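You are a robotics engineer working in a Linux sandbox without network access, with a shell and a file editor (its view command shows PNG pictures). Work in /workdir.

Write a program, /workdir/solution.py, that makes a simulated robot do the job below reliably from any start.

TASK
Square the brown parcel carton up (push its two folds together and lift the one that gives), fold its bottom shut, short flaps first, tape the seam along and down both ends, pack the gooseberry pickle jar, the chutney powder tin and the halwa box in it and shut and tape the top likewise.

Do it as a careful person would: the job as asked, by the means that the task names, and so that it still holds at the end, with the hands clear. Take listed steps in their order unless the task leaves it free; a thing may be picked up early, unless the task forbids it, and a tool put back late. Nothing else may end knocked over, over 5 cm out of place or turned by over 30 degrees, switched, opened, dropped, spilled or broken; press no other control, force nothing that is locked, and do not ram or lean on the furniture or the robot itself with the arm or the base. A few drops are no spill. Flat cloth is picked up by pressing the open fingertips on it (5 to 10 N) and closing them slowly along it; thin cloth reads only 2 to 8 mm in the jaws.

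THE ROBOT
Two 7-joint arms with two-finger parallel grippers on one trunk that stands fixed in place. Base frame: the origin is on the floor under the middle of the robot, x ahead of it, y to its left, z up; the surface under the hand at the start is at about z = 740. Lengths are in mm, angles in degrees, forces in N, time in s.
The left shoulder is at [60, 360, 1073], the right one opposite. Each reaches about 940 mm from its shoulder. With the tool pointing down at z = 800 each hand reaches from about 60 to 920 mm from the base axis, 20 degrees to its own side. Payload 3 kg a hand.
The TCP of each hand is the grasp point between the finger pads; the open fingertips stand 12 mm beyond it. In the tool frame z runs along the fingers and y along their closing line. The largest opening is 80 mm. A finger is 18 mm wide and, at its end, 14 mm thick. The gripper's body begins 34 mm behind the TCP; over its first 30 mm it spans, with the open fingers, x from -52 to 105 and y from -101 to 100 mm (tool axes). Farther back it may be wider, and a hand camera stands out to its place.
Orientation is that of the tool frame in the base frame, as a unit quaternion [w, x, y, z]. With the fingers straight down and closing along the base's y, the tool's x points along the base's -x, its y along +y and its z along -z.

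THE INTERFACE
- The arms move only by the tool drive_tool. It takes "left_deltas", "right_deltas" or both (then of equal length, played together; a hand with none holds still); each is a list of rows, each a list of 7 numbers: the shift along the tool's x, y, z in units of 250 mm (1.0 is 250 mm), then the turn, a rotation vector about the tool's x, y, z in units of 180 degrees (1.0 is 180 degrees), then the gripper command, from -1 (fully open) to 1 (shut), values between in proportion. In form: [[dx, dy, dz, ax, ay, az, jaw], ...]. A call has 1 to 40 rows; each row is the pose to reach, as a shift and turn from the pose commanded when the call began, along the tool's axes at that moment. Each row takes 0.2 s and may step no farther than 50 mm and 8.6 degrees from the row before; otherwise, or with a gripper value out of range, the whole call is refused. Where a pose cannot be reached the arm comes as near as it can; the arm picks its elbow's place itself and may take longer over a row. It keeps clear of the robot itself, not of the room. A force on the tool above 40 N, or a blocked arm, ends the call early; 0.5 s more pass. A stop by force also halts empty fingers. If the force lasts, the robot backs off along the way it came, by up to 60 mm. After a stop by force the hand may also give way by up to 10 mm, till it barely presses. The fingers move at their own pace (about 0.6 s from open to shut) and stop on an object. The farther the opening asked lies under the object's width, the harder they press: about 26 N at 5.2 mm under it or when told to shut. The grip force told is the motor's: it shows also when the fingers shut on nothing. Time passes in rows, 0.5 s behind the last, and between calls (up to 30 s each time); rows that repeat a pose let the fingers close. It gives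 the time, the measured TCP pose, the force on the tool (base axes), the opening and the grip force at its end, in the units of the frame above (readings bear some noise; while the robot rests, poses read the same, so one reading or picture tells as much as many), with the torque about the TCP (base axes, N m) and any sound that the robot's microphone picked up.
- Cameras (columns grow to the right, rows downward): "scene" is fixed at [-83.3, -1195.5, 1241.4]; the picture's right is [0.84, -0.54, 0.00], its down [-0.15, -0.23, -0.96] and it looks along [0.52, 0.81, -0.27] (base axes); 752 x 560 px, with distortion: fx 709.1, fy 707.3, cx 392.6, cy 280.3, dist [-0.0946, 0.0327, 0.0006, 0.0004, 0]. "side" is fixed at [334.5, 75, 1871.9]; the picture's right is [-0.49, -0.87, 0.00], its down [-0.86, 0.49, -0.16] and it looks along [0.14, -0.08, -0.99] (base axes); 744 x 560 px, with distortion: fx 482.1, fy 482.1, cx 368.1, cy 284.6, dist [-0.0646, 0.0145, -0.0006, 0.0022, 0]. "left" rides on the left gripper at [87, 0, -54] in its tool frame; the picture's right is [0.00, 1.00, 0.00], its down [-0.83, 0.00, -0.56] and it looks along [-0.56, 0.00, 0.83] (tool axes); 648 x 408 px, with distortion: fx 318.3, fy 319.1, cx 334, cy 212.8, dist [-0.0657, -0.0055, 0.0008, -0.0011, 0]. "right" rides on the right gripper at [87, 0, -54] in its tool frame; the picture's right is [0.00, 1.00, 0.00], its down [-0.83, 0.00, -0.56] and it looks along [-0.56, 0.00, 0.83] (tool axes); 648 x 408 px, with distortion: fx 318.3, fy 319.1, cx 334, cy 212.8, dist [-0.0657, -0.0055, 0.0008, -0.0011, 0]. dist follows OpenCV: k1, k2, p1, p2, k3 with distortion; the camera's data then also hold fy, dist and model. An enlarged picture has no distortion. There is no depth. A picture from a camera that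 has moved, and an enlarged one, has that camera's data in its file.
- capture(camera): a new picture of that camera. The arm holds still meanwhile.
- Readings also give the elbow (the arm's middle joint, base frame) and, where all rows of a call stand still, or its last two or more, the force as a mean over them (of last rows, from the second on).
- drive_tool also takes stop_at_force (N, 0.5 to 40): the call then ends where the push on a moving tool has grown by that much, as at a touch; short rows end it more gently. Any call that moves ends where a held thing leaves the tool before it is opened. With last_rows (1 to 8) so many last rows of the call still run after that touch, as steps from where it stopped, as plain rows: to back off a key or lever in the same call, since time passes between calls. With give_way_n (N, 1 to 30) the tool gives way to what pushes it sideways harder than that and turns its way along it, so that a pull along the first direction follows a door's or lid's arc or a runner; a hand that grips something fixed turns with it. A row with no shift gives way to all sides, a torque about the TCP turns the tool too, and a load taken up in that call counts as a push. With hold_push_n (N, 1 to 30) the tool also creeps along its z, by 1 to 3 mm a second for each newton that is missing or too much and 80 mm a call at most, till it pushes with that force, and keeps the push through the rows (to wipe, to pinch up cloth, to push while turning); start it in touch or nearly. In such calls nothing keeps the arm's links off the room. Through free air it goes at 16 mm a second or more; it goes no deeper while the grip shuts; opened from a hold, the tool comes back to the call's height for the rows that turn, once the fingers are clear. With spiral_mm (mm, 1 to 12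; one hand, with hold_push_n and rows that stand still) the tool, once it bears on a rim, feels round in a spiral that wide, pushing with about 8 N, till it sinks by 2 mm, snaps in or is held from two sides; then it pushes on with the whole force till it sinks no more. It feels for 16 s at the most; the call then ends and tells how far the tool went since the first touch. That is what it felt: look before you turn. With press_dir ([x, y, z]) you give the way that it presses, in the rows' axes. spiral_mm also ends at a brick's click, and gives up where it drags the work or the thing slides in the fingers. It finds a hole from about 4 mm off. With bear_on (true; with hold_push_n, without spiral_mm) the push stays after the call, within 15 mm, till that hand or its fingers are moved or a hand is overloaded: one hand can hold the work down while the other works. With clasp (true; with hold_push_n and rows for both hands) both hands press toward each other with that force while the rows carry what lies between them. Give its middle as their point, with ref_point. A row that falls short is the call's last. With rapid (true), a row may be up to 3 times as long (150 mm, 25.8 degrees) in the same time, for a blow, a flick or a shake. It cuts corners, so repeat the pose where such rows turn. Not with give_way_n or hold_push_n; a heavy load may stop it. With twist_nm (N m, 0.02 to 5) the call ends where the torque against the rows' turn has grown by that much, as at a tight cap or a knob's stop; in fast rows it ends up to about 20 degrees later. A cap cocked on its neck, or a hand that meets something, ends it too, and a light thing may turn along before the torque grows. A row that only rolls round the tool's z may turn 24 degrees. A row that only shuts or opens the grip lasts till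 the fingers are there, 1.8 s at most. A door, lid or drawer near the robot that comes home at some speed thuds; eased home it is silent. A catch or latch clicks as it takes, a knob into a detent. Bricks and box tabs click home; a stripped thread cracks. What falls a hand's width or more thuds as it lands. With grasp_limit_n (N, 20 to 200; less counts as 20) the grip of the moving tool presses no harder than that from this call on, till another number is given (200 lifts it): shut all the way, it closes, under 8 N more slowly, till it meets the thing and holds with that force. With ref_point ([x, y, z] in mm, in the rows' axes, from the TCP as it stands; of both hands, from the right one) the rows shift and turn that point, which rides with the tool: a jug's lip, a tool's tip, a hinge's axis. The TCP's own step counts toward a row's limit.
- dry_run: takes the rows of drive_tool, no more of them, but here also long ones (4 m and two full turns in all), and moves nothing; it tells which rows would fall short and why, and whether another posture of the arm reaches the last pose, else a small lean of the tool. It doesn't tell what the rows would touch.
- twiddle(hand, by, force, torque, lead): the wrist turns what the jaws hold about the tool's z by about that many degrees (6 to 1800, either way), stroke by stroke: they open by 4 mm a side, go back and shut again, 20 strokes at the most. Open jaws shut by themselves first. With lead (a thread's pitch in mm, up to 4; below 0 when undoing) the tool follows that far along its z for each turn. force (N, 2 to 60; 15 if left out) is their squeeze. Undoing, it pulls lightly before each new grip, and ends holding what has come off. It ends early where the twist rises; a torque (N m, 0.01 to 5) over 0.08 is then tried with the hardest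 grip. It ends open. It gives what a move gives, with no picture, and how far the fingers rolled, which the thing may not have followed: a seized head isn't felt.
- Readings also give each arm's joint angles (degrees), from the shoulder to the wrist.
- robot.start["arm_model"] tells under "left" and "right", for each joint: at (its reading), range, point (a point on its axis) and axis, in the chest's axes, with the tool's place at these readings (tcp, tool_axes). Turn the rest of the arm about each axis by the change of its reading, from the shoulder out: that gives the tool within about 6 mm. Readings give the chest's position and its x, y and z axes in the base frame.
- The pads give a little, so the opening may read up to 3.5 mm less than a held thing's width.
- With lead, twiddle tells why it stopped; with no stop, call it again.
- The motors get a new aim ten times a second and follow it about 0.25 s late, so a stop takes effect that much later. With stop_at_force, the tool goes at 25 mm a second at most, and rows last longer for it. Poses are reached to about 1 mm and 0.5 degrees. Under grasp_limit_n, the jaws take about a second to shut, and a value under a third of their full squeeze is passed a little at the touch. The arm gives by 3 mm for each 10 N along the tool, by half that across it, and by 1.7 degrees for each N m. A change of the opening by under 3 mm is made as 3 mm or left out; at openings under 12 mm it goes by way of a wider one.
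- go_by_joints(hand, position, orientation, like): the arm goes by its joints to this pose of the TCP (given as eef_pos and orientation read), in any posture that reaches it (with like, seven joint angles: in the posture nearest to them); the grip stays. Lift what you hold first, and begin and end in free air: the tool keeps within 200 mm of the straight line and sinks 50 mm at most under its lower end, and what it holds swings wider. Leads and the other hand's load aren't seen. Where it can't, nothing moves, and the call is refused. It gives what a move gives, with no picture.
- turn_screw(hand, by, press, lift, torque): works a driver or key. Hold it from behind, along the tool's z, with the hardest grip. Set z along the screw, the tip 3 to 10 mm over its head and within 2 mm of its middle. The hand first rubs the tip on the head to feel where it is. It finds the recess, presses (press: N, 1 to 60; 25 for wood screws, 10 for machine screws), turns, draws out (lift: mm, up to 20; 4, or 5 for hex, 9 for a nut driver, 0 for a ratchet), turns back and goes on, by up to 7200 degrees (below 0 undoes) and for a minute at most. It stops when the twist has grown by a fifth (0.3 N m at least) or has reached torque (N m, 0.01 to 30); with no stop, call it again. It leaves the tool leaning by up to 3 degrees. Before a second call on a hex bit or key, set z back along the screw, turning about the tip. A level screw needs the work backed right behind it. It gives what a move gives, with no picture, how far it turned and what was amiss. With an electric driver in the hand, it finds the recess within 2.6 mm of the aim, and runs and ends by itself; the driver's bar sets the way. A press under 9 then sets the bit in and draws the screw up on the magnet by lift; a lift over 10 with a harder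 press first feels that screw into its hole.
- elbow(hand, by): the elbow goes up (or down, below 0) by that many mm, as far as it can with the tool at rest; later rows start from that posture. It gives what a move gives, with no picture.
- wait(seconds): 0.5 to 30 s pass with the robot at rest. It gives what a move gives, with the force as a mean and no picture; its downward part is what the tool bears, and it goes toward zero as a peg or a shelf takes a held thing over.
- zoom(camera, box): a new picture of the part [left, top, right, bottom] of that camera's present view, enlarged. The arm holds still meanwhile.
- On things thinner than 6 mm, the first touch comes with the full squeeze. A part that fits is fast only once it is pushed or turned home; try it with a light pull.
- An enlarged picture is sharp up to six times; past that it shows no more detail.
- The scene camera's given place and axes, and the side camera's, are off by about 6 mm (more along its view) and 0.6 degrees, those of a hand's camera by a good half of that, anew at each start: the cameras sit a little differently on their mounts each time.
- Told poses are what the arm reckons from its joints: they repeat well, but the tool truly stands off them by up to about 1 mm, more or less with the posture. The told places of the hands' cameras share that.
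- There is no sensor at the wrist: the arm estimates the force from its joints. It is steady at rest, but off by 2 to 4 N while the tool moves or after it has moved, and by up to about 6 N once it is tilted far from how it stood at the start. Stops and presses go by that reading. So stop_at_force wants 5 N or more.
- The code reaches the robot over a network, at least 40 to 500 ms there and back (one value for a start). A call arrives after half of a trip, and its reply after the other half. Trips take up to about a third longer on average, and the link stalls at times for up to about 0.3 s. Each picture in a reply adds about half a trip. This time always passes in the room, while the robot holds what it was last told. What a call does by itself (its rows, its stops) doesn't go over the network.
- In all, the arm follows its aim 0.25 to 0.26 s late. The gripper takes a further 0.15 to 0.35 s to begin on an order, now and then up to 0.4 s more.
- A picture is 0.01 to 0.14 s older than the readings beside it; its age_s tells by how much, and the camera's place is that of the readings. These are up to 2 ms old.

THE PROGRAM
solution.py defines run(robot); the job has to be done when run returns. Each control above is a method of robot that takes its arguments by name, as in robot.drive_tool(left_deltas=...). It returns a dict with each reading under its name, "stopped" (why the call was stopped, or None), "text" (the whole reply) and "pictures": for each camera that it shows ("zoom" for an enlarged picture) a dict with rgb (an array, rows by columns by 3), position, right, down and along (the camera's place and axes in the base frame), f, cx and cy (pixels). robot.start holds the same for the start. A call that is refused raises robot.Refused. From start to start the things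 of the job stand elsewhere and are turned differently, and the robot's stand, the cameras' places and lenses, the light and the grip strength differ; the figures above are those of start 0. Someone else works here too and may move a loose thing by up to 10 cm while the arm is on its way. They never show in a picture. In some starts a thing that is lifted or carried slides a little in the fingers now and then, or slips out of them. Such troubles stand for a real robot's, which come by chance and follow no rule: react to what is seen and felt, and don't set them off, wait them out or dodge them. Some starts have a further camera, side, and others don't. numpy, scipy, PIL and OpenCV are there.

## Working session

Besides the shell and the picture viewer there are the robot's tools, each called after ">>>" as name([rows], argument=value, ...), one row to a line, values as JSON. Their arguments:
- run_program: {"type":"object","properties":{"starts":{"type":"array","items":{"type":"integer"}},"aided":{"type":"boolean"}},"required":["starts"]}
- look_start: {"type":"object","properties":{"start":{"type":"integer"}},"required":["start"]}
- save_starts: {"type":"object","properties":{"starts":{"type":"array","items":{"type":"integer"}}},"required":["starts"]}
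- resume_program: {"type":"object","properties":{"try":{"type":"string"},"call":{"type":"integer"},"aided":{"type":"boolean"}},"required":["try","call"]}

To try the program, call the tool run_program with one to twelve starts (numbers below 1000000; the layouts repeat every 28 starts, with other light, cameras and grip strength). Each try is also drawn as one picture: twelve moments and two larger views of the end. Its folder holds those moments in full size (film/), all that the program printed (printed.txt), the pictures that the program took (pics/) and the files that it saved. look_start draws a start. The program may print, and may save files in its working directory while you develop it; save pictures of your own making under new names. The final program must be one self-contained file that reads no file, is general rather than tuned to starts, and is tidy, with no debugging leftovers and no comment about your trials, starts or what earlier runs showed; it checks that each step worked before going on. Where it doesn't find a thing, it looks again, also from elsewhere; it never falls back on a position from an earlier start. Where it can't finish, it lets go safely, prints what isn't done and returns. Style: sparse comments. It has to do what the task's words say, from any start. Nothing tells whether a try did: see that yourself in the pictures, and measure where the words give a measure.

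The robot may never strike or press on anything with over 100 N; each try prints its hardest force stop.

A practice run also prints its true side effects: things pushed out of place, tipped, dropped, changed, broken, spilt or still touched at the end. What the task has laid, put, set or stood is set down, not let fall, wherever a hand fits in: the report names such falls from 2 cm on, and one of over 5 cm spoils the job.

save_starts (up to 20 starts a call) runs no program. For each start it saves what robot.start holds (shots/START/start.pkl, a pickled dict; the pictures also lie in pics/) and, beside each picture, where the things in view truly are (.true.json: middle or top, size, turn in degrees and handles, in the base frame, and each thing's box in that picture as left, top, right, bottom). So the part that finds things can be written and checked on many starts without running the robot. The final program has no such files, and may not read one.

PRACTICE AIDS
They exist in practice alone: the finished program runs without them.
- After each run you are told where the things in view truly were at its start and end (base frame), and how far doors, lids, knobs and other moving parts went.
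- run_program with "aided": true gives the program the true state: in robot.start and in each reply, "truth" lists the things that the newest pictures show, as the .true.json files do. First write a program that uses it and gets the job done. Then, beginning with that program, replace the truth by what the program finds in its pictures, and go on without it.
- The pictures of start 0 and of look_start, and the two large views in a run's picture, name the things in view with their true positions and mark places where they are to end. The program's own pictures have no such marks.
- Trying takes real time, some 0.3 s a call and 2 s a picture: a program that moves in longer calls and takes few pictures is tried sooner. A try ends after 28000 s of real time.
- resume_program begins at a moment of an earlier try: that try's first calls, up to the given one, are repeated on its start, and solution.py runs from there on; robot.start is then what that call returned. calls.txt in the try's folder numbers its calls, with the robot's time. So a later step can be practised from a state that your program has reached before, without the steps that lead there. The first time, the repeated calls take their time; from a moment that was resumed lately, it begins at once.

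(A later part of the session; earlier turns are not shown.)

```bash
cd /workdir && cat p/00_base.py p/10_arm.py p/15_ground.py p/20_rig.py
```

```text
"""Erect a flat carton, tape its bottom, pack three items and tape its top.

Carton axes: e runs along its length (to the robot's right), n across it (away from the robot).
Lengths are in mm, angles in degrees. A hand pose is (position, rotation matrix[, opening]).
"""
import contextlib
import dataclasses
import functools
import itertools
import math
import re

import cv2
import numpy as np
from scipy.ndimage import gaussian_filter1d, map_coordinates
from scipy.optimize import least_squares
from scipy.spatial.transform import Rotation

TABLE = 740.0
HANDS = ('left', 'right')
SIDE = {'left': -1, 'right': 1}


class Failed(Exception):
    """A step could not be done."""


# ---------------------------------------------------------------- geometry

def V(*a):
    return np.array(a, float)


def sind(a):
    return math.sin(math.radians(a))


def cosd(a):
    return math.cos(math.radians(a))


def wrap(a, period=360):
    return (a + period / 2) % period - period / 2


def unit(v):
    return np.asarray(v, float) / np.linalg.norm(v)


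def heading(a):
    return V(cosd(a), sind(a), 0)


def azimuth(v):
    return math.degrees(math.atan2(v[1], v[0]))


def rot(axis, deg):
    return cv2.Rodrigues(unit(axis) * math.radians(deg))[0]


def rotvec(R):
    return Rotation.from_matrix(R).as_rotvec()


def frame(z, x):
    """Tool axes with the fingers along z and the camera towards x."""
    z = unit(z)
    x = unit(x - z * (x @ z))
    return np.column_stack([x, np.cross(z, x), z])


def tip_at(point, R, x=0.0, y=0.0):
    """Hand pose that puts the point (x, y) of the fingertips' end face at point."""
    return point - R @ V(x, y, 12), R


def shifted(pose, by):
    return (pose[0] + by, *pose[1:])


def between(a, b, rows):
    turn = rotvec(a[1].T @ b[1])
    return [(a[0] + (b[0] - a[0]) * t, a[1] @ cv2.Rodrigues(turn * t)[0]) for t in np.arange(1, rows + 1) / rows]


def row_count(a, b, step, turn):
    angle = math.degrees(np.linalg.norm(rotvec(a[1].T @ b[1])))
    return max(1, math.ceil(np.linalg.norm(b[0] - a[0]) / step), math.ceil(angle / turn))


X, Y, UP = np.eye(3)
DOWN = frame(-UP, -X)


class Spot:
    """A place and heading on the table."""

    def __init__(self, x, y, yaw):
        self.c, self.yaw = V(x, y, TABLE), yaw
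        self.e, self.n = heading(yaw), heading(yaw + 90)

    def at(self, s=0.0, n=0.0, z=0.0):
        return self.c + self.e * s + self.n * n + UP * z

    def moved(self, s=0.0, n=0.0):
        return Spot(*self.at(s, n)[:2], self.yaw)

    def near(self, other, distance, angle):
        return np.linalg.norm(self.c - other.c) <= distance and abs(wrap(self.yaw - other.yaw)) <= angle


def route_between(a, b, lag=1.0, count=5):
    """Places from a to b; with a lag over 1 the turning comes late."""
    return [Spot(*(a.c + (b.c - a.c) * t)[:2], a.yaw + wrap(b.yaw - a.yaw) * t ** lag) for t in np.linspace(0, 1, count)]


# ---------------------------------------------------------------- arms

STRETCHED = 27.0  # elbow angle of the longest reach
LINKS = 21  # spheres around an arm's links

# Solids are modelled as rows of spheres (x, y, z, radius).
HAND = np.array([(0, y, z, 9) for y in (-32, 0, 32) for z in (3, -12, -27)]
                + [(0, y, z, 22) for y in np.linspace(-80, 80, 7) for z in (-55, -80)]
                + [(-36, 0, -66, 19), (89, 0, -69, 21), (62, 0, -82, 10), (45, 0, -95, 10)]
                + [(0, 0, z, 46) for z in (-125, -160, -210, -245)], float)
GUN = np.array([(-68, 28, 22, 55), (-118, -8, 38, 30), (-164, -33, 53, 20), (72, 0, -24, 16), (105, 0, -34, 16)], float)
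ITEM = np.array([(0, 0, 35, 36)], float)


def placed(solid, pose):
    return np.column_stack([solid[:, :3] @ pose[1].T + pose[0], solid[:, 3]])


def gap(a, b):
    return float((np.linalg.norm(a[:, None, :3] - b[None, :, :3], axis=2) - a[:, None, 3] - b[None, :, 3]).min())


class Arm:
    """Kinematics of one arm, used to choose postures."""

    def __init__(self, start, hand):
        model, chest = start['arm_model'][hand], np.array(start['chest axes'], float).T
        origin = np.array(start['chest position'], float)
        self.side, self.zero = SIDE[hand], np.array(model['at'], float)
        self.low, self.high = np.array(model['range'], float).T
        self.low[3] = max(self.low[3], STRETCHED)
        self.points = np.array(model['point'], float) @ chest.T + origin
        self.axes = np.array([unit(chest @ a) for a in np.array(model['axis'], float)])
        self.tcp = chest @ np.array(model['tcp'], float) + origin
        self.tool = Rotation.from_matrix(chest @ np.array(model['tool_axes'], float).T).as_matrix()
        self.skew = np.array([np.cross(np.eye(3), a) for a in self.axes])

    def forward(self, q):
        a = np.radians(q - self.zero)[:, None, None]
        turns = np.eye(3) + np.sin(a) * self.skew + (1 - np.cos(a)) * (self.skew @ self.skew)
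        R, t, points, axes = np.eye(3), np.zeros(3), np.empty((7, 3)), np.empty((7, 3))
        for i in range(7):
            points[i], axes[i] = R @ self.points[i] + t, R @ self.axes[i]
            R = R @ turns[i]
            t = points[i] - R @ self.points[i]
        return R @ self.tcp + t, R @ self.tool, points, axes

    def solve(self, q, pose, relax=2, steps=20):
        """Joint angles near q for the pose, and their distance from the limits (below 0: not reached)."""
        for i in range(relax + steps):
            p, R, points, axes = self.forward(q)
            miss = np.r_[(pose[0] - p) / 300, cv2.Rodrigues(pose[1] @ R.T)[0][:, 0]]
            if i >= relax and np.linalg.norm(miss) < 2e-3:
                return q, float(np.minimum(q - self.low, self.high - q).min())
            J = np.vstack([np.cross(axes, p - points).T / 300, axes.T])
            inverse = J.T @ np.linalg.inv(J @ J.T + 1e-4 * np.eye(6))
            move = inverse @ miss
            if i < relax:
                inward = -0.06 * ((2 * q - self.low - self.high) / (self.high - self.low)) ** 5
                move += inward - inverse @ (J @ inward)
            move *= min(1.0, 0.35 / max(1e-9, abs(move).max()))
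            q = np.clip(q + np.degrees(move), self.low, self.high)
        return q, -100 * float(np.linalg.norm(miss))

    def follow(self, q, way):
        """Postures along the way, and the smallest margin met."""
        q, worst = self.solve(np.array(q, float), way[0], steps=60)
        postures = [q]
        for a, b in zip(way, way[1:]):
            for pose in between(a, b, row_count(a, b, 70, 20)):
                q, margin = self.solve(q, pose)
                worst = min(worst, margin)
            postures.append(q)
        return postures, worst

    def keeps_close(self, q, route):
        """Whether a straight move of the joints to the route's end stays near the route, and the tool near a straight line."""
        line = np.linspace(q, route[-1], len(route) + 1)
        path, wanted = (np.array([self.forward(q)[0] for q in qs]) for qs in (line, route))
        chord = np.linspace(path[0], path[-1], 20)
        return (np.linalg.norm(path[1:] - wanted, axis=1).max() < 50 and path[:, 2].min() > chord[:, 2].min() - 30
                and np.linalg.norm(path[:, None] - chord, axis=2).min(1).max() < 150)

    def body(self, q):
        """Spheres around the links and, after these, around the hand."""
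        p, R, points, axes = self.forward(q)
        shoulder, elbow, wrist = points[0], points[3], points[4]
        upper, fore, across = unit(points[2] - shoulder), axes[4] * np.sign(axes[4] @ (wrist - elbow)), axes[5] * self.side
        links = ([(*(shoulder - UP * k), 65) for k in (0, 100, 200)] + [(*(shoulder + axes[1] * k), 58) for k in (-75, 75)]
                 + [(*(shoulder + upper * k), 58) for k in (110, 170, 230)] + [(*(elbow + axes[3] * k), 55) for k in (-58, 0, 58)]
                 + [(*(wrist - fore * k + across * out), r) for k, out, r in (
                     (320, 0, 54), (265, 0, 54), (220, 0, 54), (180, 50, 42), (140, 80, 28), (100, 88, 28), (55, 95, 28),
                     (0, 30, 50), (0, 82, 50), (0, -5, 45))])
        return np.vstack([links, placed(HAND, (p, R))])


# ---------------------------------------------------------------- table map

def rectangle(spot, s, n):
    return np.array([spot.at(a, b) for a, b in ((s[0], n[0]), (s[1], n[0]), (s[1], n[1]), (s[0], n[1]))])


def circle(middle, radius):
    return np.array([middle + radius * heading(a) for a in range(0, 360, 15)])


def dotted(outline, z=0.0):
    """Points along a closed outline, as spheres without a radius."""
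    points = np.vstack([np.linspace(a, b, 2 + int(np.linalg.norm(b - a) / 20)) for a, b in zip(outline, np.roll(outline, 1, 0))])
    return np.column_stack([points + UP * z, np.zeros(len(points))])


def gun_outlines(spot):
    head = np.vstack([circle(spot.at(36.5, 11), 53), circle(spot.at(141, -50), 13), spot.at(-21, -30), spot.at(150, -10)])
    return [cv2.convexHull(head[:, :2].astype(np.float32))[:, 0], rectangle(spot, (-153, -21), (-30, -5))]


class Ground:
    """Map of the table top and of what stands on it."""
    CELL, CORNER, SHAPE = 4.0, V(100, -900), (260, 400)

    def __init__(self):
        self.things, self.table = {}, None

    def points(self):
        cells = np.stack(np.indices(self.SHAPE), -1)
        return np.dstack([self.CORNER + cells * self.CELL, np.full(self.SHAPE, TABLE)])

    def look_up(self, field, points):
        cells = np.clip(np.rint((points[:, :2] - self.CORNER) / self.CELL).astype(int), 0, np.array(self.SHAPE) - 1)
        return field[cells[:, 0], cells[:, 1]]

    def fill(self, outlines):
        mask = np.zeros(self.SHAPE, np.uint8)
        for outline in outlines:
            cells = (outline[:, :2] - self.CORNER) / self.CELL
            cv2.fillPoly(mask, [np.rint(cells[:, ::-1] * 16).astype(np.int32)], 1, shift=4)
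        return mask > 0

    def distance(self, mask):
        """Distance of each cell from the masked area, negative within it."""
        outside, inside = (cv2.distanceTransform(m.astype(np.uint8), cv2.DIST_L2, 5) for m in (~mask, mask))
        return np.minimum(outside - inside, 500) * self.CELL

    def mark(self, name, top, outlines):
        self.things[name] = top, self.distance(self.fill(outlines))

    def clearance(self, solid, ignore=()):
        least = 1000.0
        for name, (top, field) in self.things.items():
            if name not in ignore:
                aside, above = self.look_up(field, solid), solid[:, 2] - TABLE - top
                apart = np.where((aside > 0) & (above > 0), np.hypot(aside, above), np.maximum(aside, above))
                least = min(least, float((apart - solid[:, 3]).min()))
        return least

    def support(self, points):
        """How far the points lie within the table's edges."""
        return float(-self.look_up(self.table, points).max())


# ---------------------------------------------------------------- motion

class Blocked(Failed):
    """A move ended early."""


class Refused(Blocked):
    """A move was not begun."""


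def key(left=None, right=None, step=45, turn=8):
    """One waypoint of a way; a hand without a pose holds still. step and turn set the speed."""
    return {'left': left, 'right': right, 'step': step, 'turn': turn}


def pair(pose_of, step=45, turn=8):
    return key(pose_of(-1), pose_of(1), step, turn)


def jaws(pose, opening):
    return pose[0], pose[1], opening


def tracks(way):
    """The poses of each hand that the way uses, in step with each other and closely spaced."""
    poses = {h: [k[h] for k in way] for h in HANDS if any(k[h] for k in way)}
    for own in poses.values():
        for i, pose in enumerate(own):
            own[i] = pose or (own[i - 1] if i else next(p for p in own if p))
    out = {h: own[:1] for h, own in poses.items()}
    for i in range(1, len(way)):
        rows = max(row_count(own[i - 1], own[i], 50, 15) for own in poses.values())
        for h, own in poses.items():
            out[h] += between(own[i - 1], own[i], rows)
    return out


def unwound(turns):
    """The rotation vectors (in half turns), continued past a half turn without a jump."""
    out = turns[:1]
    for turn in turns[1:]:
        out.append(min((turn, turn - 2 * turn / (np.linalg.norm(turn) + 1e-9)), key=lambda t: np.linalg.norm(t - out[-1])))
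    return out


def shortfall(text):
    """By how much, in mm, a reply says that poses are missed; a degree counts as 4 mm."""
    return max((float(mm) + 4 * float(deg) for mm, deg in re.findall(r'short by ([\d.]+) mm and ([\d.]+)', text)), default=math.inf)


class Rig:
    """The robot, driven by hand poses in the base frame."""

    def __init__(self, robot, ground):
        self.robot, self.reply, self.ground = robot, robot.start, ground
        self.arms = {h: Arm(robot.start, h) for h in HANDS}
        self.aim = {h: jaws(self.pose(h), 80) for h in HANDS}
        self.load = dict.fromkeys(HANDS)
        self.heard = ''

    def pose(self, hand):
        w, x, y, z = self.reply[hand + '_orientation']
        return V(*self.reply[hand + '_eef_pos']), Rotation.from_quat([x, y, z, w]).as_matrix()

    def joints(self, hand):
        return V(*self.reply[hand + '_joint angles'])

    def opening(self, hand):
        return self.reply[hand + '_grip_width']

    def force(self, hand):
        return V(*self.reply[hand + '_ft_force'])

    def send(self, control, **arguments):
        try:
            self.reply = getattr(self.robot, control)(**arguments)
        except self.robot.Refused as refusal:
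            raise Refused(str(refusal)) from None
        self.heard += ' '.join(line for line in self.reply['text'].split('\n') if line.startswith('heard'))

    def hears(self, sound, way, **options):
        """Follow the way and tell whether the sound came meanwhile."""
        self.heard = ''
        self.follow(way, **options)
        return sound in self.heard

    def resume(self, hands):
        for h in hands:
            self.aim[h] = jaws(self.pose(h), self.aim[h][2])

    def follow(self, way, **options):
        """Drive along the way. Returns False if stop_at_force ended it."""
        rows = {h: [] for h in HANDS if any(k[h] for k in way)}
        at = {h: self.aim[h] for h in rows}
        for k in way:
            to = {h: (*k[h], at[h][2])[:3] if k[h] else at[h] for h in rows}
            count = max(row_count(at[h], to[h], k['step'], k['turn']) for h in rows)
            for h in rows:
                rows[h] += [jaws(pose, to[h][2]) for pose in between(at[h], to[h], count)]
            at = to
        total = max(map(len, rows.values()), default=0)
        return all(self.drive({h: own[i:i + 40] for h, own in rows.items()}, options) for i in range(0, total, 40))

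    def deltas(self, rows):
        deltas = {}
        for h, own in rows.items():
            origin, axes, _ = self.aim[h]
            turns = unwound([rotvec(axes.T @ R) / math.pi for _, R, _ in own])
            deltas[h + '_deltas'] = [[*(axes.T @ (p - origin) / 250).tolist(), *turn.tolist(), 1 - w / 40] for (p, _, w), turn in zip(own, turns)]
        return deltas

    def drive(self, rows, options):
        self.send('drive_tool', **self.deltas(rows), **options)
        self.aim.update({h: own[-1] for h, own in rows.items()})
        why, short = self.reply['stopped'], 'out of reach' in self.reply['text']
        missed = 'hold_push_n' not in options and any(np.linalg.norm(self.pose(h)[0] - self.aim[h][0]) > 20 for h in rows)
        if short or 'hold_push_n' in options:
            self.resume(rows)
        if missed or short and shortfall(self.reply['text']) > 20:
            why = why or 'a pose is out of reach'
        if not why:
            return True
        self.resume(rows)
        if 'stop_at_force' in options and 'limit' not in why and 'force' in why:
            return False
        for h in rows:
            if self.opening(h) < 10 or 'left the tool' in why and f'{h} hand' in why:
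                self.load[h] = None
        raise Blocked(why)

    def solid(self, hand, q):
        body = self.arms[hand].body(q)
        if self.load[hand] is None:
            return body
        return np.vstack([body, placed(self.load[hand], self.arms[hand].forward(q))])

    def room(self, hand, postures):
        """How near the arm's links come to the table and what stands on it."""
        links = np.vstack([self.arms[hand].body(q)[11:LINKS] for q in postures])
        return min(self.ground.clearance(links), (links[:, 2] - links[:, 3]).min() - TABLE - 20)

    def neutral(self, hand, pose):
        """The pose; or, at its place, one that lets an empty hand make a wide turn to it the right way round."""
        wide = self.load[hand] is None and np.linalg.norm(rotvec(self.aim[hand][1].T @ pose[1])) > 2
        return pose[0], DOWN if wide else pose[1]

    def postures(self, hand, track, afresh):
        """Ways for the arm to follow the track, best first: (worth, postures, whether it needs a change of posture)."""
        arm, now = self.arms[hand], self.joints(hand)
        lead, lead_margin = arm.follow(now, [self.pose(hand), self.neutral(hand, track[0]), track[0]])
        starts, middle = [(lead[-1], False)] * (lead_margin > 0 and not afresh), len(track) // 2
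        seeds = V(0, 0, 20, 120, 0, 70, -20) + np.random.default_rng(1).normal(size=(24, 7)) * V(40, 35, 40, 20, 60, 25, 90)
        for seed in seeds:
            q, margin = arm.solve(np.clip(seed, arm.low, arm.high), track[middle], relax=25, steps=40)
            if margin > 0:
                q, margin = arm.solve(arm.follow(q, track[middle::-1])[0][-1], track[0], relax=6)
                if margin > 0 and all(abs(q - other).max() > 12 for other, _ in starts):
                    starts.append((q, True))
        found = []
        for q, change in starts:
            qs, margin = arm.follow(q, track)
            effort = change * (6 + 0.01 * abs(q - now).sum()) + 0.02 * (abs(q[0]) + abs(q[2]))
            found.append((min(margin, self.room(hand, qs) / 3, 22) - effort, qs, change))
        return sorted(found, key=lambda f: -f[0])[:6]

    def plan(self, way, failed, afresh):
        """The changes of posture, by hand, that suit the way best, keep the arms apart and avoid the failed sets."""
        choices = {h: [(worth, qs[0], change, [self.solid(h, q) for q in qs]) for worth, qs, change in self.postures(h, track, afresh)]
                   for h, track in tracks(way).items()}

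        def worth(chosen):
            own = [choice[0] for choice in chosen.values()]
            if len(own) > 1:
                apart = min(min(gap(a[:LINKS], b), gap(a, b[:LINKS])) for a, b in zip(chosen['left'][3], chosen['right'][3]))
                own.append(min(apart - 25, 40) / 2)
            return min(own) + 0.1 * sum(own) - 30 * sum(all(abs(chosen[h][1] - q).max() < 10 for h, q in bad.items()) for bad in failed)

        sets = [dict(zip(choices, chosen)) for chosen in itertools.product(*choices.values())]
        if not sets:
            raise Blocked('no posture reaches the work')
        return {h: choice[1] for h, choice in max(sets, key=worth).items() if choice[2]}

    def make_way(self, hand, postures):
        """Move the other hand aside while the arm would come near it in these postures."""
        other, solids = HANDS[hand == 'left'], [self.solid(hand, q) for q in postures]
        for x, aside in ((420, 450), (380, 580), (300, 700)):
            p, R, _ = self.aim[other]
            if -SIDE[other] * p[1] < aside - 10 and min(gap(solid, self.solid(other, self.joints(other))) for solid in solids) < 60:
                self.follow([key(**{other: (V(x, -SIDE[other] * aside, max(p[2], TABLE + 400)), R)})])

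    def change_posture(self, hand, posture):
        """Go to the posture by the joints, in legs along a route that stays high."""
        arm, now = self.arms[hand], self.joints(hand)
        posture = np.clip(posture, arm.low + 14, arm.high - 14)

        def legs(via):
            return np.vstack([np.linspace(a, b, 2 + int(abs(b - a).max() / 15))[1:] for a, b in ((now, via), (via, posture))])

        def worth(via):
            moving = np.vstack([self.solid(hand, q)[LINKS - 3:] for q in legs(via)])
            room = min(self.ground.clearance(moving), (moving[:, 2] - moving[:, 3]).min() - TABLE - 130, moving[:, 0].min() - 180)
            return min(room, 60) - 0.1 * np.linalg.norm(via - middle)

        middle = (now + posture) / 2
        noise = np.random.default_rng(1).normal(size=(30, 7)) * V(20, 20, 20, 20, 30, 30, 10)
        route = legs(max(np.clip(np.vstack([middle, middle + noise]), arm.low + 18, arm.high - 18), key=worth))
        self.make_way(hand, route)
        while len(route):
            count = next(n for n in range(len(route), 0, -1) if n == 1 or arm.keeps_close(self.joints(hand), route[:n]))
            p, R = arm.forward(route[count - 1])[:2]
            x, y, z, w = Rotation.from_matrix(R).as_quat().tolist()
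            self.send('go_by_joints', hand=hand, position=p.tolist(), orientation=[w, x, y, z], like=route[count - 1].tolist())
            self.resume([hand])
            if self.reply['stopped']:
                raise Blocked(self.reply['stopped'])
            route = route[count:]

    def faults(self, lead, way, tolerance):
        """The sets of present postures at the way's start, by hand, in which the lead and the way cannot be followed."""
        track, start = tracks(lead + way), len(next(iter(tracks(lead + way[:1]).values())))
        postures = {h: self.arms[h].follow(self.joints(h), [self.pose(h)] + own)[0][1:] for h, own in track.items()}
        if len(track) == 1:
            self.make_way(*next(iter(postures.items())))
        chosen = np.unique(np.linspace(0, len(next(iter(track.values()))) - 1, 40).round().astype(int))
        text = self.rehearse({h: [own[i] for i in chosen] for h, own in track.items()})
        if shortfall(text) < tolerance:
            text = ''
        if 'other arm' in text:
            return [{h: postures[h][start - 1] for h in track}]
        return [{h: postures[h][start - 1]} for h in track if f'{h} hand would fall short' in text or self.room(h, postures[h]) < 5]

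    def rehearse(self, rows):
        """What the robot says about the rows, or about as many of them as it takes."""
        try:
            return self.robot.dry_run(**self.deltas({h: [jaws(pose, 80) for pose in own] for h, own in rows.items()}))['text']
        except self.robot.Refused:
            count = len(next(iter(rows.values()))) * 4 // 5
            return self.rehearse({h: own[:count] for h, own in rows.items()}) if count else ''

    def enter(self, way, spot, afresh=False):
        """Bring the hands to the way's start, in fit postures and by way of high poses on their own sides of the spot."""
        outer, failed = {}, []
        self.resume(HANDS)
        for h, ((p, R, *_), *_) in tracks(way).items():
            y = spot.c[1] - SIDE[h] * max(190, SIDE[h] * (spot.c[1] - p[1]))
            hanging = 0 if self.load[h] is None else -(self.load[h][:, :3] @ R[2] - self.load[h][:, 3]).min()
            outer[h] = V(np.clip(p[0], 350, 520), y, max(p[2], TABLE + max(350, 265 + hanging))), R
        way = [key(**outer), key(**{h: next(k[h] for k in way if k[h]) for h in outer})] + way
        for tolerance in (0, 0, 0, 8, 14, 20):
            for h, posture in self.plan(way, failed, afresh and not failed).items() if failed or afresh else ():
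                try:
                    self.change_posture(h, posture)
                except Refused:
                    failed.append({h: posture})
            lead = [key(**{h: self.neutral(h, pose) for h, pose in outer.items()})]
            faults = self.faults(lead, way, tolerance)
            if not faults:
                return self.follow(lead + way[:2])
            failed += faults
        raise Blocked('no posture suits the work')

    def withdraw(self):
        """Let go of everything but a load, back off, rise and uncross the arms."""
        self.resume(HANDS)
        loose, back, high = {}, {}, {}
        apart = unit((self.aim['right'][0] - self.aim['left'][0]) * V(1, 1, 0)) * all(p[2] < TABLE + 250 for p, _, _ in self.aim.values())
        for h, (p, R, _) in self.aim.items():
            empty = self.load[h] is None
            loose[h] = p + apart * SIDE[h] * 15 * empty, R, min(80, self.opening(h) + 14) * empty
            back[h] = loose[h][0] - R[:, 2] * 40 * empty * (p[2] < TABLE + 250), R
            high[h] = V(*back[h][0][:2], max(back[h][0][2], TABLE + (270 if empty else 420))), R
        way = [key(**loose, step=6)] * 3 + [key(**back, step=15), key(**high, step=30)]
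        p, R = high['left']
        if p[1] < high['right'][0][1] + 150:
            way += [key((V(min(p[0], 330), y, p[2]), R)) for y in (p[1], 300)]
        for stretch in (way[:4], way[4:5], way[5:]):
            with contextlib.suppress(Blocked):
                self.follow(stretch)
```

```bash
cd /workdir && cat p/30_poses.py p/35_ways.py p/45_layout.py
```

```text
# ---------------------------------------------------------------- hand poses

def heel_pose(tube, s, z, lean):
    """Left fingertips against the left fold of the lying carton."""
    R = frame(tube.e * sind(lean) - UP * cosd(lean), tube.e)
    return tip_at(tube.at(s, 0, z + 18 * sind(lean)), R, 9)


def fold_pose(tube, s, z):
    """Right fingertips against the right fold of the lying carton."""
    return tip_at(tube.at(s, 0, z), frame(-UP, -tube.e), 9)


def straddle_pose(tube, angle, dz, lean, ds=0.0):
    """Right hand with one finger on the lying carton's upper wall and one beside its corner."""
    R = frame(-tube.e * sind(lean) - UP * cosd(lean), -tube.n)
    return tip_at(tube.at(50 + 140 * cosd(angle) + ds, 0, 7 + 140 * sind(angle) + dz), R, 0, 28)


def crease_pose(box, side, hinge, inset, dz, slope, aside):
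    """Fingertips on a short flap, inset from its hinge."""
    R = frame(-side * box.e * cosd(slope) - UP * sind(slope), UP)
    return tip_at(box.at(side * (101.7 - inset), side * aside, hinge + dz), R, -9)


def keeper_pose(box, z, n=-28.0, lean=0.0):
    """Left hand with one finger on each short flap."""
    return tip_at(box.at(0, n, z), frame(box.n * sind(lean) - UP * cosd(lean), -box.n))


def flap_pose(box, side, hinge, angle, reach, lean, x, back=0.0):
    """The fingers touch a long flap that is folded in by angle, reach from its hinge, at x and back from their ends."""
    R = frame(-side * box.n * sind(lean) - UP * cosd(lean), side * box.n)
    inset, z = reach * sind(angle) - 1.8 * cosd(angle), reach * cosd(angle) + 1.8 * sind(angle)
    return tip_at(box.at(0, side * (71.7 - inset), hinge + z) + R[:, 2] * back, R, x)


def spread_pose(box, side, angle, out=0.0, dz=0.0):
    """Fingertips on the inner face of a long top flap that is folded out by angle."""
    lean = np.interp(angle, [10, 65], [24, 6])
    R = frame(-side * box.n * sind(lean) - UP * cosd(lean), side * box.n)
    edge, back = (9, 14) if angle < 90 + lean else (-9, 30)
    slope = max(lean, angle)
    n = 71.7 + 70 * sind(angle) - back * sind(slope) - 1.8 * cosd(angle) + out
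    z = 103 + 70 * cosd(angle) - back * cosd(slope) + 1.8 * sind(angle) + dz
    return tip_at(box.at(0, side * n, z), R, edge)


def seam_pose(box, s, z, lean=0.0, n=0.0):
    """Left hand with one finger on each long flap."""
    return tip_at(box.at(s, n, z), frame(box.e * sind(lean) - UP * cosd(lean), box.e))


def clasp_pose(box, side, tilt, lift=0.0, squeeze=0.0):
    """Fingertips on an end wall of the upturned carton, which has rolled away by tilt."""
    roll, up = rot(box.e, -tilt), rot(box.e, 50) @ UP
    R = frame(-side * box.e * cosd(12) - up * sind(12), up)
    middle = box.at(0, 0, 87 * cosd(tilt) + 73.3 * sind(tilt) + lift)
    return middle + roll @ (side * box.e * (103.5 - squeeze) - box.n * 38 + UP * 58 - R @ V(9, 0, 12)), roll @ R


def nudge_pose(box, side, squeeze, z, slope):
    """Open fingertips against an end wall."""
    return tip_at(box.at(side * (103.5 - squeeze), 0, z), frame(-side * box.e * cosd(slope) - UP * sind(slope), UP), 9)


@dataclasses.dataclass
class Hold:
    """How the gun sits in the hand: the fingers' tilt against the roll's axis, and the roller's place along and above them."""
    tilt: float = 18.4
    along: float = 173.0
    above: float = 0.0

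    @property
    def tool(self):
        return frame(V(sind(self.tilt), 0, -cosd(self.tilt)), -X)

    @property
    def roller(self):
        return V(self.along, -33, self.above)

    def place(self, pose):
        """The roller's middle and the gun's axes with the hand at this pose."""
        axes = pose[1] @ self.tool.T
        return pose[0] + axes @ self.roller, axes


def roller_pose(box, hold, s, z, pitch, n=0.0):
    """Right hand holding the gun with its roller across the seam; pitch 0 has the handle above the roller."""
    x = -UP * cosd(pitch) - box.e * sind(pitch)
    gun = np.column_stack([x, np.cross(box.n, x), box.n])
    return box.at(s, n, z) - gun @ hold.roller, gun @ hold.tool




# ---------------------------------------------------------------- ways

def dragging_way(route):
    """The right fingertips press on the flat carton and slide it along the route: (approach, touch, slide, retreat)."""
    def on(spot, z, step=45, turn=8):
        return key(right=jaws(tip_at(spot.at(70, 0, z), frame(-UP, -spot.n)), 80), step=step, turn=turn)

    return ([on(route[0], 120), on(route[0], 22)], [on(route[0], 8, 1.5)],
            [on(spot, 12, 14, 3) for spot in route[:1] * 6 + route], [on(route[-1], 120)])


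def opening_way(tube):
    """Both hands push the folds together and the right one lifts its fold."""
    def lifted(angle, shift):
        squeeze, lean = np.interp(angle, [8, 20], [6, 4]), np.clip(angle - 30, 8, 50)
        level = angle - math.degrees(18 * (sind(lean) - sind(8)) / 200)
        return key(heel_pose(tube, shift + squeeze - 100, np.interp(angle, [12, 26, 38], [0, 1.5, 4]), lean),
                   fold_pose(tube, shift - squeeze + 100 + 140 * cosd(level), 140 * sind(level) + np.interp(level, [2, 30, 90], [3, 4.5, 3])))

    def beside(out, left, right, step):
        return key(jaws(heel_pose(tube, -100 - out, left, 8), 50), jaws(fold_pose(tube, 240 + out, right), 50), step)

    way = [beside(12, 120, 120, 45), beside(12, 18, 18, 45), beside(12, 4, 8, 7), beside(12, 0, 6.5, 1.5), beside(1, 0, 6.5, 6), beside(-6, 0, 8, 2.5)]
    way += [lifted(a, np.interp(a, [30, 70], [0, 60])) for a in np.linspace(4, 88, 35)]
    way += [lifted(a, 60) for a in np.linspace(85, 42, 13)]
    left, right = shifted(way[-1]['left'], -20 * tube.e), shifted(way[-1]['right'], 25 * tube.e)
    return way + [key(left, right, 9), key(shifted(left, UP * 250), shifted(right, UP * 170))]


def bending_way(tube, angle):
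    """The right hand takes the raised corner on past square, so that the folds lose their set."""
    def behind(spot, a, out=0.0, z=3.5):
        return jaws(heel_pose(spot, min(-87, 13 * cosd(a) / sind(a) - 102) - out, z, 50), 50)

    way = [key(behind(tube, angle, 14, 140), jaws(straddle_pose(tube, angle, 80, 20, 12), 56)),
           key(behind(tube, angle, 14, 8), straddle_pose(tube, angle, 15, 20, 12)),
           key(behind(tube, angle, 3), straddle_pose(tube, angle, 4, 20, 12), 7)]
    for a in np.linspace(angle, 84, 20):
        moved = tube.moved(np.interp(a, [angle + 8, 84], [0, 75]))
        way.append(key(behind(moved, a), straddle_pose(moved, a, np.interp(a, [angle, 78, 84], [4, 3, 2]), 20, np.interp(a, [50, 70], [-3, 0]))))
    heel = way[-1]['left']
    way += [key(right=straddle_pose(moved, a, dz, 20), step=1.3) for a, dz in ((86, -1), *[(88, -6.5)] * 8)]
    way += [key(shifted(heel, tube.e * s + UP * z)) for s, z in ((-30, 10), (-60, 220), (-260, 260))]
    way += [key(right=straddle_pose(moved, a, np.interp(a, [90, 120], [-6.5, -2.5]), np.interp(a, [90, 110], [20, 0])))
            for a in np.linspace(91, 131, 15)]
    way += [key(right=straddle_pose(moved, a, np.interp(a, [60, 105, 120], [3, -3, -2]), 0)) for a in np.linspace(128, 60, 21)]
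    return way + [key(right=straddle_pose(moved, 60, 150, 0))]


def sliding_way(tube, angle, by, give):
    """The right fingers push the lying carton to the left by its upper corner, which first yields by give."""
    def at(s, dz, step):
        return key(right=jaws(fold_pose(tube, 102 + 140 * cosd(angle) + s, 140 * sind(angle) + dz), 80), step=step)

    return [at(25, 120, 45), at(25, -15, 30), at(-by - give, -15, 12), at(20 - by, 0, 12), at(20 - by, 120, 45)]


def standing_way(tube, angle, goal, foot):
    """The left hand takes the lying carton by its upper near flap and stands it at goal."""
    height, start = 140 * sind(angle) + 7, tube.at(70 * cosd(angle))

    def grip(tilt, bend, t, lift, slide):
        turn = rot(UP, t * wrap(goal.yaw - tube.yaw)) @ rot(-tube.e, tilt)
        middle = start + (goal.c - start) * t + tube.n * slide + UP * (foot * sind(tilt) + height / 2 * cosd(tilt) + lift)
        along = rot(-tube.e, bend) @ tube.n
        return middle + turn @ (UP * (height / 2 - 1.7) - tube.n * 51 - along * 48), turn @ frame(along, -tube.e)

    carry = [grip(8 + 82 * t, 27 * (1 - t), t, np.interp(t, [0, .3, 1], [0, 12, 15]), 9 * (1 - t)) for t in np.linspace(0, 1, 19)]
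    around = grip(0, 0, 0, 0, 0)[0], carry[0][1]
    before, down = shifted(around, UP * 5 - tube.n * 55), shifted(carry[-1], -15 * UP)
    way = [key(jaws(shifted(before, UP * 130), 80)), key(before), key(around, step=20), key(jaws(around, 40)),
           key(jaws(carry[0], 30), step=8), key(jaws(carry[0], 0))]
    way += [key(pose, step=25) for pose in carry[1:]] + [key(down, step=4), key(jaws(down, 40))]
    return way + [key(shifted(down, UP * z - goal.e * s), step=30) for s, z in ((15, 30), (70, 90))]


def creasing_way(box, shut, angles=(0, 0)):
    """Both hands fold the short flaps in: (approach, press, retreat).

    Until its bottom is shut the carton is skewed, and a finger of each hand stands beside a long flap to keep it from spinning.
    """
    hinge, reach, low, aside, opening = (99, 22, 30, 0, 0) if shut else (168, 28, 18, 44, 64)

    def at(inset, dz, slope, step=45, aslant=0):
        return pair(lambda side: jaws(crease_pose(box, side, hinge, inset + aslant * sind(min(0, angles[side > 0])), dz, slope, aside), opening), step)

    return ([at(-32, 120, 55, 45, 70), at(-32, 35, 37, 45, 70), at(-12, 35, 30, 10), at(0, 35, low + 4, 6), at(12, 32, low + 2, 6), at(reach - 4, 26, low, 6)],
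            [at(reach, 16, low, 5), at(reach, -8, low, 5)],
            [at(reach - 4, 30, low, 12), at(-5, 45, 30, 15), at(-32, 120, 55)])


def folding_way(box, hinge, angles):
    """The left hand keeps the short flaps down while the right folds the far flap, then folds the near one."""
    def push(side, lean):
        def at(angle, reach, lean, x, back=0, out=0, dz=0):
            return jaws(shifted(flap_pose(box, side, hinge + 4, angle, reach, lean, x, back), side * box.n * out + UP * dz), 30)

        if angles[side > 0] < -12:
            before = [at(-75, 70, 15, -9, 14, 14, 130), at(-75, 70, 15, -9, 14, 14), at(-50, 70, 15, -9, 14), at(-25, 70, 15, -9, 14),
                      at(-8, 70, 25, -9, 2), at(10, 70, lean, -3)]
        else:
            before = [at(0, 70, lean, 3, 0, 30, 70), at(0, 70, lean, 3, 0, 22), at(0, 70, lean, 3), at(15, 70, lean, 0)]
        stroke = [at(30, 70, lean, -2), at(45, 70, lean, -3), at(60, 46, lean, 9), at(75, 35, lean, 9), at(90, 28, lean, 9, dz=-4)]
        return before[:2], before[2:] + stroke, [at(60, 35, lean, 9), at(40, 45, lean, -9, 0, 20, 90)]

    def keeper(z, n=-28):
        return jaws(keeper_pose(box, hinge + z, n, 6), 80)

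    far, near = push(1, 40), push(-1, 38)
    way = [key(keeper(110), far[0][0]), key(keeper(48)), key(keeper(-8), step=12), key(right=far[0][1])]
    way += [key(right=pose, step=9, turn=4) for pose in far[1]]
    way += [key(keeper(40), step=20), key(keeper(95, -45))] + [key(pose) for pose in near[0]]
    way += [key(pose, step=9, turn=4) for pose in near[1] + near[1][-1:] * 15]
    return way + [key(near[2][0], far[2][0], 12), key(near[2][1], far[2][1], 30)]


def gun_pose(gun, lift=0.0, hold=Hold()):
    """Right hand holding the gun where it lies on its side."""
    return gun.at(144 - hold.along, -17.5, 29 - hold.above + lift), rot(UP, gun.yaw) @ hold.tool


def over_gun(gun):
    return key(right=jaws(gun_pose(gun.moved(-60), 220, Hold(0)), 60))


def gripping_way(gun):
    """The fingers slide along the handle up to the roll, which then keeps the gun from swivelling: (grip, lift)."""
    def at(s, lift, opening, step=45):
        return key(right=jaws(gun_pose(gun.moved(s), lift), opening), step=step)

    return ([at(-16, 55, 60), at(-16, 0, 60, 12), *[at(-16, 0, 30)] * 4, at(4, 0, 30, 4), at(4, 0, 0)],
            [at(4, 30, 0, 8), at(0, 330, 0, 25)])


WALL_DEPTHS = (10, 26, 42)  # where the tape is pressed onto an end wall, below the edge


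def taping_way(box, top, hold):
    """The left hand holds the flaps while the gun goes up one end, along the seam and down the other, in stages."""
    def roller(s, z, pitch, step=45, turn=8, n=0):
        return key(right=roller_pose(box, hold, s, top + z, pitch, n), step=step, turn=turn)

    def holder(s, z, n=0, step=45, opening=54):
        return key(jaws(seam_pose(box, s, top + z, 12 * (s < 0), n), opening), step=step)

    passing, facing = np.interp(box.c[0], [450, 590], [-70, -170]), heading(box.yaw + 15)
    showing = roller(130, 90, 30, n=passing)['right']
    watching = showing[0] - facing * 200 + UP * 110, frame(facing * sind(35) - UP * cosd(35), -facing), 76
    return {
        'show': [key(watching, showing)],
        'hold': [holder(-400, 300 - top, -200), roller(-150, 90, 20, n=passing), roller(-150, -43, 20, 30), holder(-200, 180, -260),
                 holder(20, 100, -180, 45, 76), holder(40, 58, -90, 45, 76),
                 holder(40, 52, 0, 25, 76), holder(70, 34, 0, 10, 76)],
        # The fingers close as they descend, so that they keep their places on the turning flaps.
        'land': [holder(70, 44 * cosd(a) - 1, 0, 3, 144 - 88 * sind(a)) for a in range(50, 91, 8)] + [holder(70, -5, 0, 2)],
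        **{('near', z): [roller(-150, -z, 20, 15), roller(-101, -z, 4, turn=17), roller(-101, -z, 4), roller(-125, -z, 12)]
           for z in WALL_DEPTHS[::-1]},
        'over': [roller(-120, 18, 14, 12), roller(-96, 18, 10, 12), roller(-96, 12, 10, 6)],
        'begin': [roller(-96, 10, 10), roller(-93, 10, 10, 1), roller(-70, 10, 8, 5)],
        'let go': [holder(70, 20, 0, 12), holder(70, 28, -110, 30), holder(-20, 50, -205)],
        'along': [roller(20, 10, 12, 5), roller(96, 10, 18, 5)],
        'round': [roller(104, 16, 25, 6), roller(120, 12, 50, 20), roller(122, -9, 82, 20), holder(-70, 25, -130), holder(-70, 15, 0, 30)],
        'land again': [holder(-70, -5, 0, 2.5)],
        'close in': [roller(116, -9, 82, 6)],
        **{('far', z): [roller(114, -z, 82, 4)] * 3 for z in WALL_DEPTHS},
        'cut': [roller(128, -43, 80, 8), roller(165, -40, 40, 12), roller(250, -35, 15, 12)],
        'clear': [holder(-70, 40, 0, 20), key(holder(-70, 200, -120)['left'], roller(250, 210 - top, 15)['right'])],
    }


def nudging_way(box, goal, z, slope, squeeze):
    """Both hands slide the standing carton to goal by its end walls."""
    def at(spot, squeeze, z, step):
        return pair(lambda side: jaws(nudge_pose(spot, side, squeeze, z, slope), 70), step, 3)

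    return ([at(box, -35, z + 120, 45), at(box, -20, z, 45)] + [at(spot, squeeze, z, 9) for spot in route_between(box, goal)]
            + [at(goal, -15, z, 9), at(goal, -35, z + 120, 30)])


def turning_way(box, goal):
    """Both hands turn the upturned carton to goal, clasp its ends and roll it onto its far side."""
    def clasp(tilt, lift, squeeze, step=8):
        return pair(lambda side: jaws(clasp_pose(goal, side, tilt, lift, squeeze), 26), step, 5 if step < 20 else 8)

    way = nudging_way(box, goal, 150, 66, 0)[:-1]
    way += [clasp(0, 0, -20, 45), clasp(0, 0, -3), clasp(0, 0, 4, 3)] + [clasp(tilt, 12, 4) for tilt in np.linspace(0, 90, 13)]
    return way + [clasp(90, 0, 4, 5), clasp(90, 0, -25, 15), clasp(90, 200, -50, 45)]


def spreading_way(box):
    """Both hands bend the long top flaps outwards, out of the way of the packing."""
    def at(angle, out=0, dz=0, step=9):
        return pair(lambda side: jaws(spread_pose(box, side, angle, out, dz), 50), step)

    return ([at(0, 30, 90, 45), at(0, -18, 35, 45), at(0, -18, 15, 15), at(0, -8, 0, 15)]
            + [at(a) for a in (*range(0, 120, 10), 118, 100, 80, 60, 45)] + [at(45, 0, 130, 45)])


def item_pose(spot, z, lean):
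    """Left hand over an item, its camera towards spot.e and leaning that way; at full stretch it also leans back."""
    away = spot.c - V(60, 360, TABLE)
    back = np.interp(np.linalg.norm(away) - 4 * lean, [770, 850], [0, 20])
    return spot.at(0, 0, z), rot(np.cross(away, UP), back) @ frame(-UP * cosd(lean) - spot.e * sind(lean), spot.e)


def carrying_way(grip, width, down, back=UP, aslant=0):
    """The left hand comes from the direction back, takes an item at one pose and brings it to another: (take, carry, set down)."""
    def high(pose, step, turn):
        return key((V(*pose[0][:2], TABLE + 265), pose[1]), step=step, turn=turn)

    clear, over = shifted(grip, 130 * back), (down[0], rot(UP, aslant) @ down[1])
    return ([key(jaws(shifted(clear, 40 * UP), min(80, width + 20))), key(clear), key(shifted(grip, 30 * back)), key(grip, step=10), key(jaws(grip, 0))],
            [key(shifted(grip, 20 * UP), step=10), key(clear, step=30), high(clear, 30, 8), high(over, 35, 6), key(shifted(over, 75 * UP), step=25)],
            [key(down)])


def packing_way(spot, top, width, goal, lean):
    """The item is taken by its top. An upright hand goes into the carton aslant, to pass the edges of the short flaps."""
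    depth, release, aslant = (4, 81, 0) if lean else (7, 67, -16)
    return carrying_way(item_pose(spot, top - depth, lean), width, item_pose(goal, release, lean), UP, aslant)


def righting_way(spot, stand, lean):
    """A fallen jar or tin is taken across, near its lid, and stood up."""
    grip = item_pose(spot.moved(14), 33, lean)
    return carrying_way(grip, 60, (stand.at(0, 0, 53), rot(UP, stand.yaw - spot.yaw) @ rot(spot.n, -90) @ grip[1]), -grip[1][:, 2])


def freeing_way(spot, stand, lean, side):
    """A fallen jar or tin that has rolled against something is taken by its ends and laid down in the open."""
    grip = item_pose(Spot(*spot.c[:2], spot.yaw + 90 * side), 35, lean)
    return carrying_way(grip, 70, (stand.at(0, 0, 37), rot(UP, stand.yaw - spot.yaw) @ grip[1]), -grip[1][:, 2])


def survey_key(x):
    """Both cameras look over the table."""
    return pair(lambda side: (V(x, -100 - side * 310, TABLE + 420), DOWN))


def near_key(spot):
    """Both cameras look at the spot slantwise."""
    return pair(lambda side: (spot.c + V(-150, -side * 150, 330), frame(-UP, heading(180 + side * 45))))


def ends_key(spot):
    """Each camera looks at an end wall of the standing carton."""
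    return pair(lambda side: (spot.at(side * 215, 0, 300), frame(-UP * cosd(10) - side * spot.e * sind(10), side * spot.e)))


def perch_key(spot):
    """Both cameras look down at the spot, each from its own side."""
    return pair(lambda side: (spot.c + V(-83, -side * 190, 476), frame(-UP, -side * Y)))


# ---------------------------------------------------------------- choice of places

ORIGIN = Spot(0, 0, 0)
RIGHT_SHOULDER = np.array([(60, -360, 1073, 125), (60, -360, 973, 65), (60, -360, 873, 65)], float)


def swept(way, gun=False):
    """Spheres around the hands at all waypoints."""
    solids = {'left': HAND, 'right': np.vstack([HAND, GUN]) if gun else HAND}
    return np.vstack([placed(solids[h], k[h]) for k in way for h in HANDS if k[h]])


def moved_to(solid, spot):
    return placed(solid, (spot.c - TABLE * UP, rot(UP, spot.yaw)))


def short_of(value, wanted):
    return max(0.0, wanted - value) ** 2 / wanted


def wrist_room(tube, angle):
    """How far the left wrist stays from the right shoulder as it reaches for the lying carton."""
    return gap(swept(standing_way(tube, angle, tube, 121)[:2]), RIGHT_SHOULDER)


def choose_work(ground):
    """Where the standing carton is folded, taped and packed."""
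    foot = dotted(rectangle(ORIGIN, (-104, 104), (-74, 74)))
    skewed = dotted(np.array([ORIGIN.at(s * 102 + n * 26, n * 68) for s, n in ((-1, -1), (1, -1), (1, 1), (-1, 1))]))
    column = np.vstack([foot, skewed]) - V(0, 0, 100, 0)
    early = np.vstack([swept(spreading_way(ORIGIN)), swept(turning_way(ORIGIN, Spot(40, 0, 32))),
                       swept(sum(taping_way(ORIGIN, 174, Hold()).values(), []), gun=True)])
    late = np.vstack([swept(sum(creasing_way(ORIGIN, True), [])), swept(folding_way(ORIGIN, 99, (-58, -58))),
                      swept(sum(taping_way(ORIGIN, 106, Hold()).values(), []), gun=True)])

    def cost(spot, aside):
        x, y = spot.c[:2]
        room = min(ground.clearance(moved_to(early, spot), ['gun']), ground.clearance(moved_to(late, spot), ['gun', *ITEMS]))
        awkward = (0.06 * abs(x - 515) + 0.15 * max(0, -130 - y) + 0.2 * max(0, 335 - x - y)
                   + np.interp(x, [540, 590], [1, 5]) * (0.04 * abs(y - np.interp(x, [550, 590], [-70, -112])) + 0.4 * abs(aside)))
        return (short_of(room, 25) + 2 * short_of(ground.clearance(moved_to(column, spot)), 15)
                + 0.3 * short_of(ground.support(moved_to(foot, spot)), 15) + awkward)

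    # The farther off the carton stands, the more it has to be turned for the right hand to reach behind it.
    places = [(Spot(x, y, np.interp(x, [460, 500, 550, 590], [238, 232, 228, 226]) + aside), aside)
              for x in range(460, 591, 10) for y in range(-170, -39, 10) for aside in (-4, 0, 4)
              if (aside == 0 or 485 < x < 565) and math.hypot(x, y - 400) < 793]
    return min(places, key=lambda place: cost(*place))[0]


def choose_squaring(ground, flat, work):
    """The route along which the flat carton is slid to where there is room to square it and stand it up."""
    outline = dotted(rectangle(ORIGIN, (-102, 242), (-121, 121)), 3)
    base = dotted(rectangle(ORIGIN, (-100, 240), (-51, 51)))
    hands = swept(opening_way(ORIGIN) + bending_way(ORIGIN.moved(60), 40))
    lying = dotted(rectangle(ORIGIN, (-100, 130), (-121, 121)), 3)
    at_present = min(ground.clearance(moved_to(outline, flat)), 12)

    def at_rest(spot):
        x, y = spot.c[:2]
        carried = min(ground.clearance(moved_to(lying, s)) for s in [spot.moved(135)] + route_between(spot.moved(60), work, count=3)[:2])
        shift = np.linalg.norm(spot.c - flat.c) + 2 * abs(wrap(spot.yaw - flat.yaw))
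        awkward = (max(0, 470 - x) + max(0, x - 620) + max(0, y - 10) + max(0, np.interp(x, [500, 600], [-170, -110]) - y)
                   + 3 * max(0, abs(wrap(spot.yaw - 266)) - 5))
        return (short_of(min(ground.clearance(moved_to(hands, spot)), carried), 25) + 0.25 * awkward
                + 3 * short_of(ground.support(moved_to(base, spot)), 12) + 0.02 * shift + 3 * (shift > 0))

    def on_the_way(route):
        return 3 * max(0, at_present - min(ground.clearance(moved_to(outline, s)) for s in route))

    spots = [flat] + [Spot(x, y, yaw) for x in range(440, 681, 15) for y in range(-200, 41, 10) for yaw in (256, 262, 270, 276)]
    rated = sorted(((at_rest(spot), spot) for spot in spots), key=lambda r: r[0])[:150]
    routes = [(cost, route_between(flat, spot, lag, 13)) for cost, spot in rated for lag in (1, 2.5, 0.4)]
    return min(routes, key=lambda r: r[0] + on_the_way(r[1]))[1]


def choose_slide(ground, tube, angle, shut):
    """How far the lying carton is slid to the left before the left hand takes it."""
    def wanted(by):
        outline = dotted(rectangle(tube.moved(-by), (-110, 130), (-121, 52 if shut else 121)), 3)
        return wrist_room(tube.moved(-by), angle) < (45 if by else 35) and ground.clearance(outline) > 15

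    return next((by for by in range(0, 300, 5) if not wanted(by)), 300)


def choose_turning(ground, work):
    """Where the carton is turned over. Near the robot, the right wrist has to be turned away from its shoulder."""
    def cost(spot):
        awkward = 0.2 * abs(spot.yaw - 263) + 1.2 * max(0, 264 + (460 - spot.c[0]) / 4 - spot.yaw)
        return (short_of(ground.clearance(swept(turning_way(work, spot)), ['gun']), 25) + short_of(wrist_room(spot.moved(0, 35), 90), 50)
                + 0.04 * np.linalg.norm(spot.c - work.c) + awkward)

    return min((Spot(*work.at(s, n)[:2], yaw) for s in range(-40, 81, 15) for n in (-20, 0, 20) for yaw in (257, 263, 269)), key=cost)


def choose_parking(ground, home, busy):
    """A place for the gun, as near its own as can be, that is clear of the solid busy."""
    def cost(spot):
        trial = Ground()
        trial.mark('gun', 58, gun_outlines(spot))
        outline = dotted(rectangle(spot, (-100, 154), (-63, 63)))
        return (short_of(trial.clearance(busy), 25) + 3 * short_of(min(ground.support(outline), ground.clearance(outline, ['gun'])), 15)
                + 0.03 * np.linalg.norm(spot.c - home.c))

    return min((Spot(*home.c[:2] + V(dx, dy), home.yaw) for dx in range(-60, 61, 30) for dy in range(0, -241, -20)), key=cost)
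```

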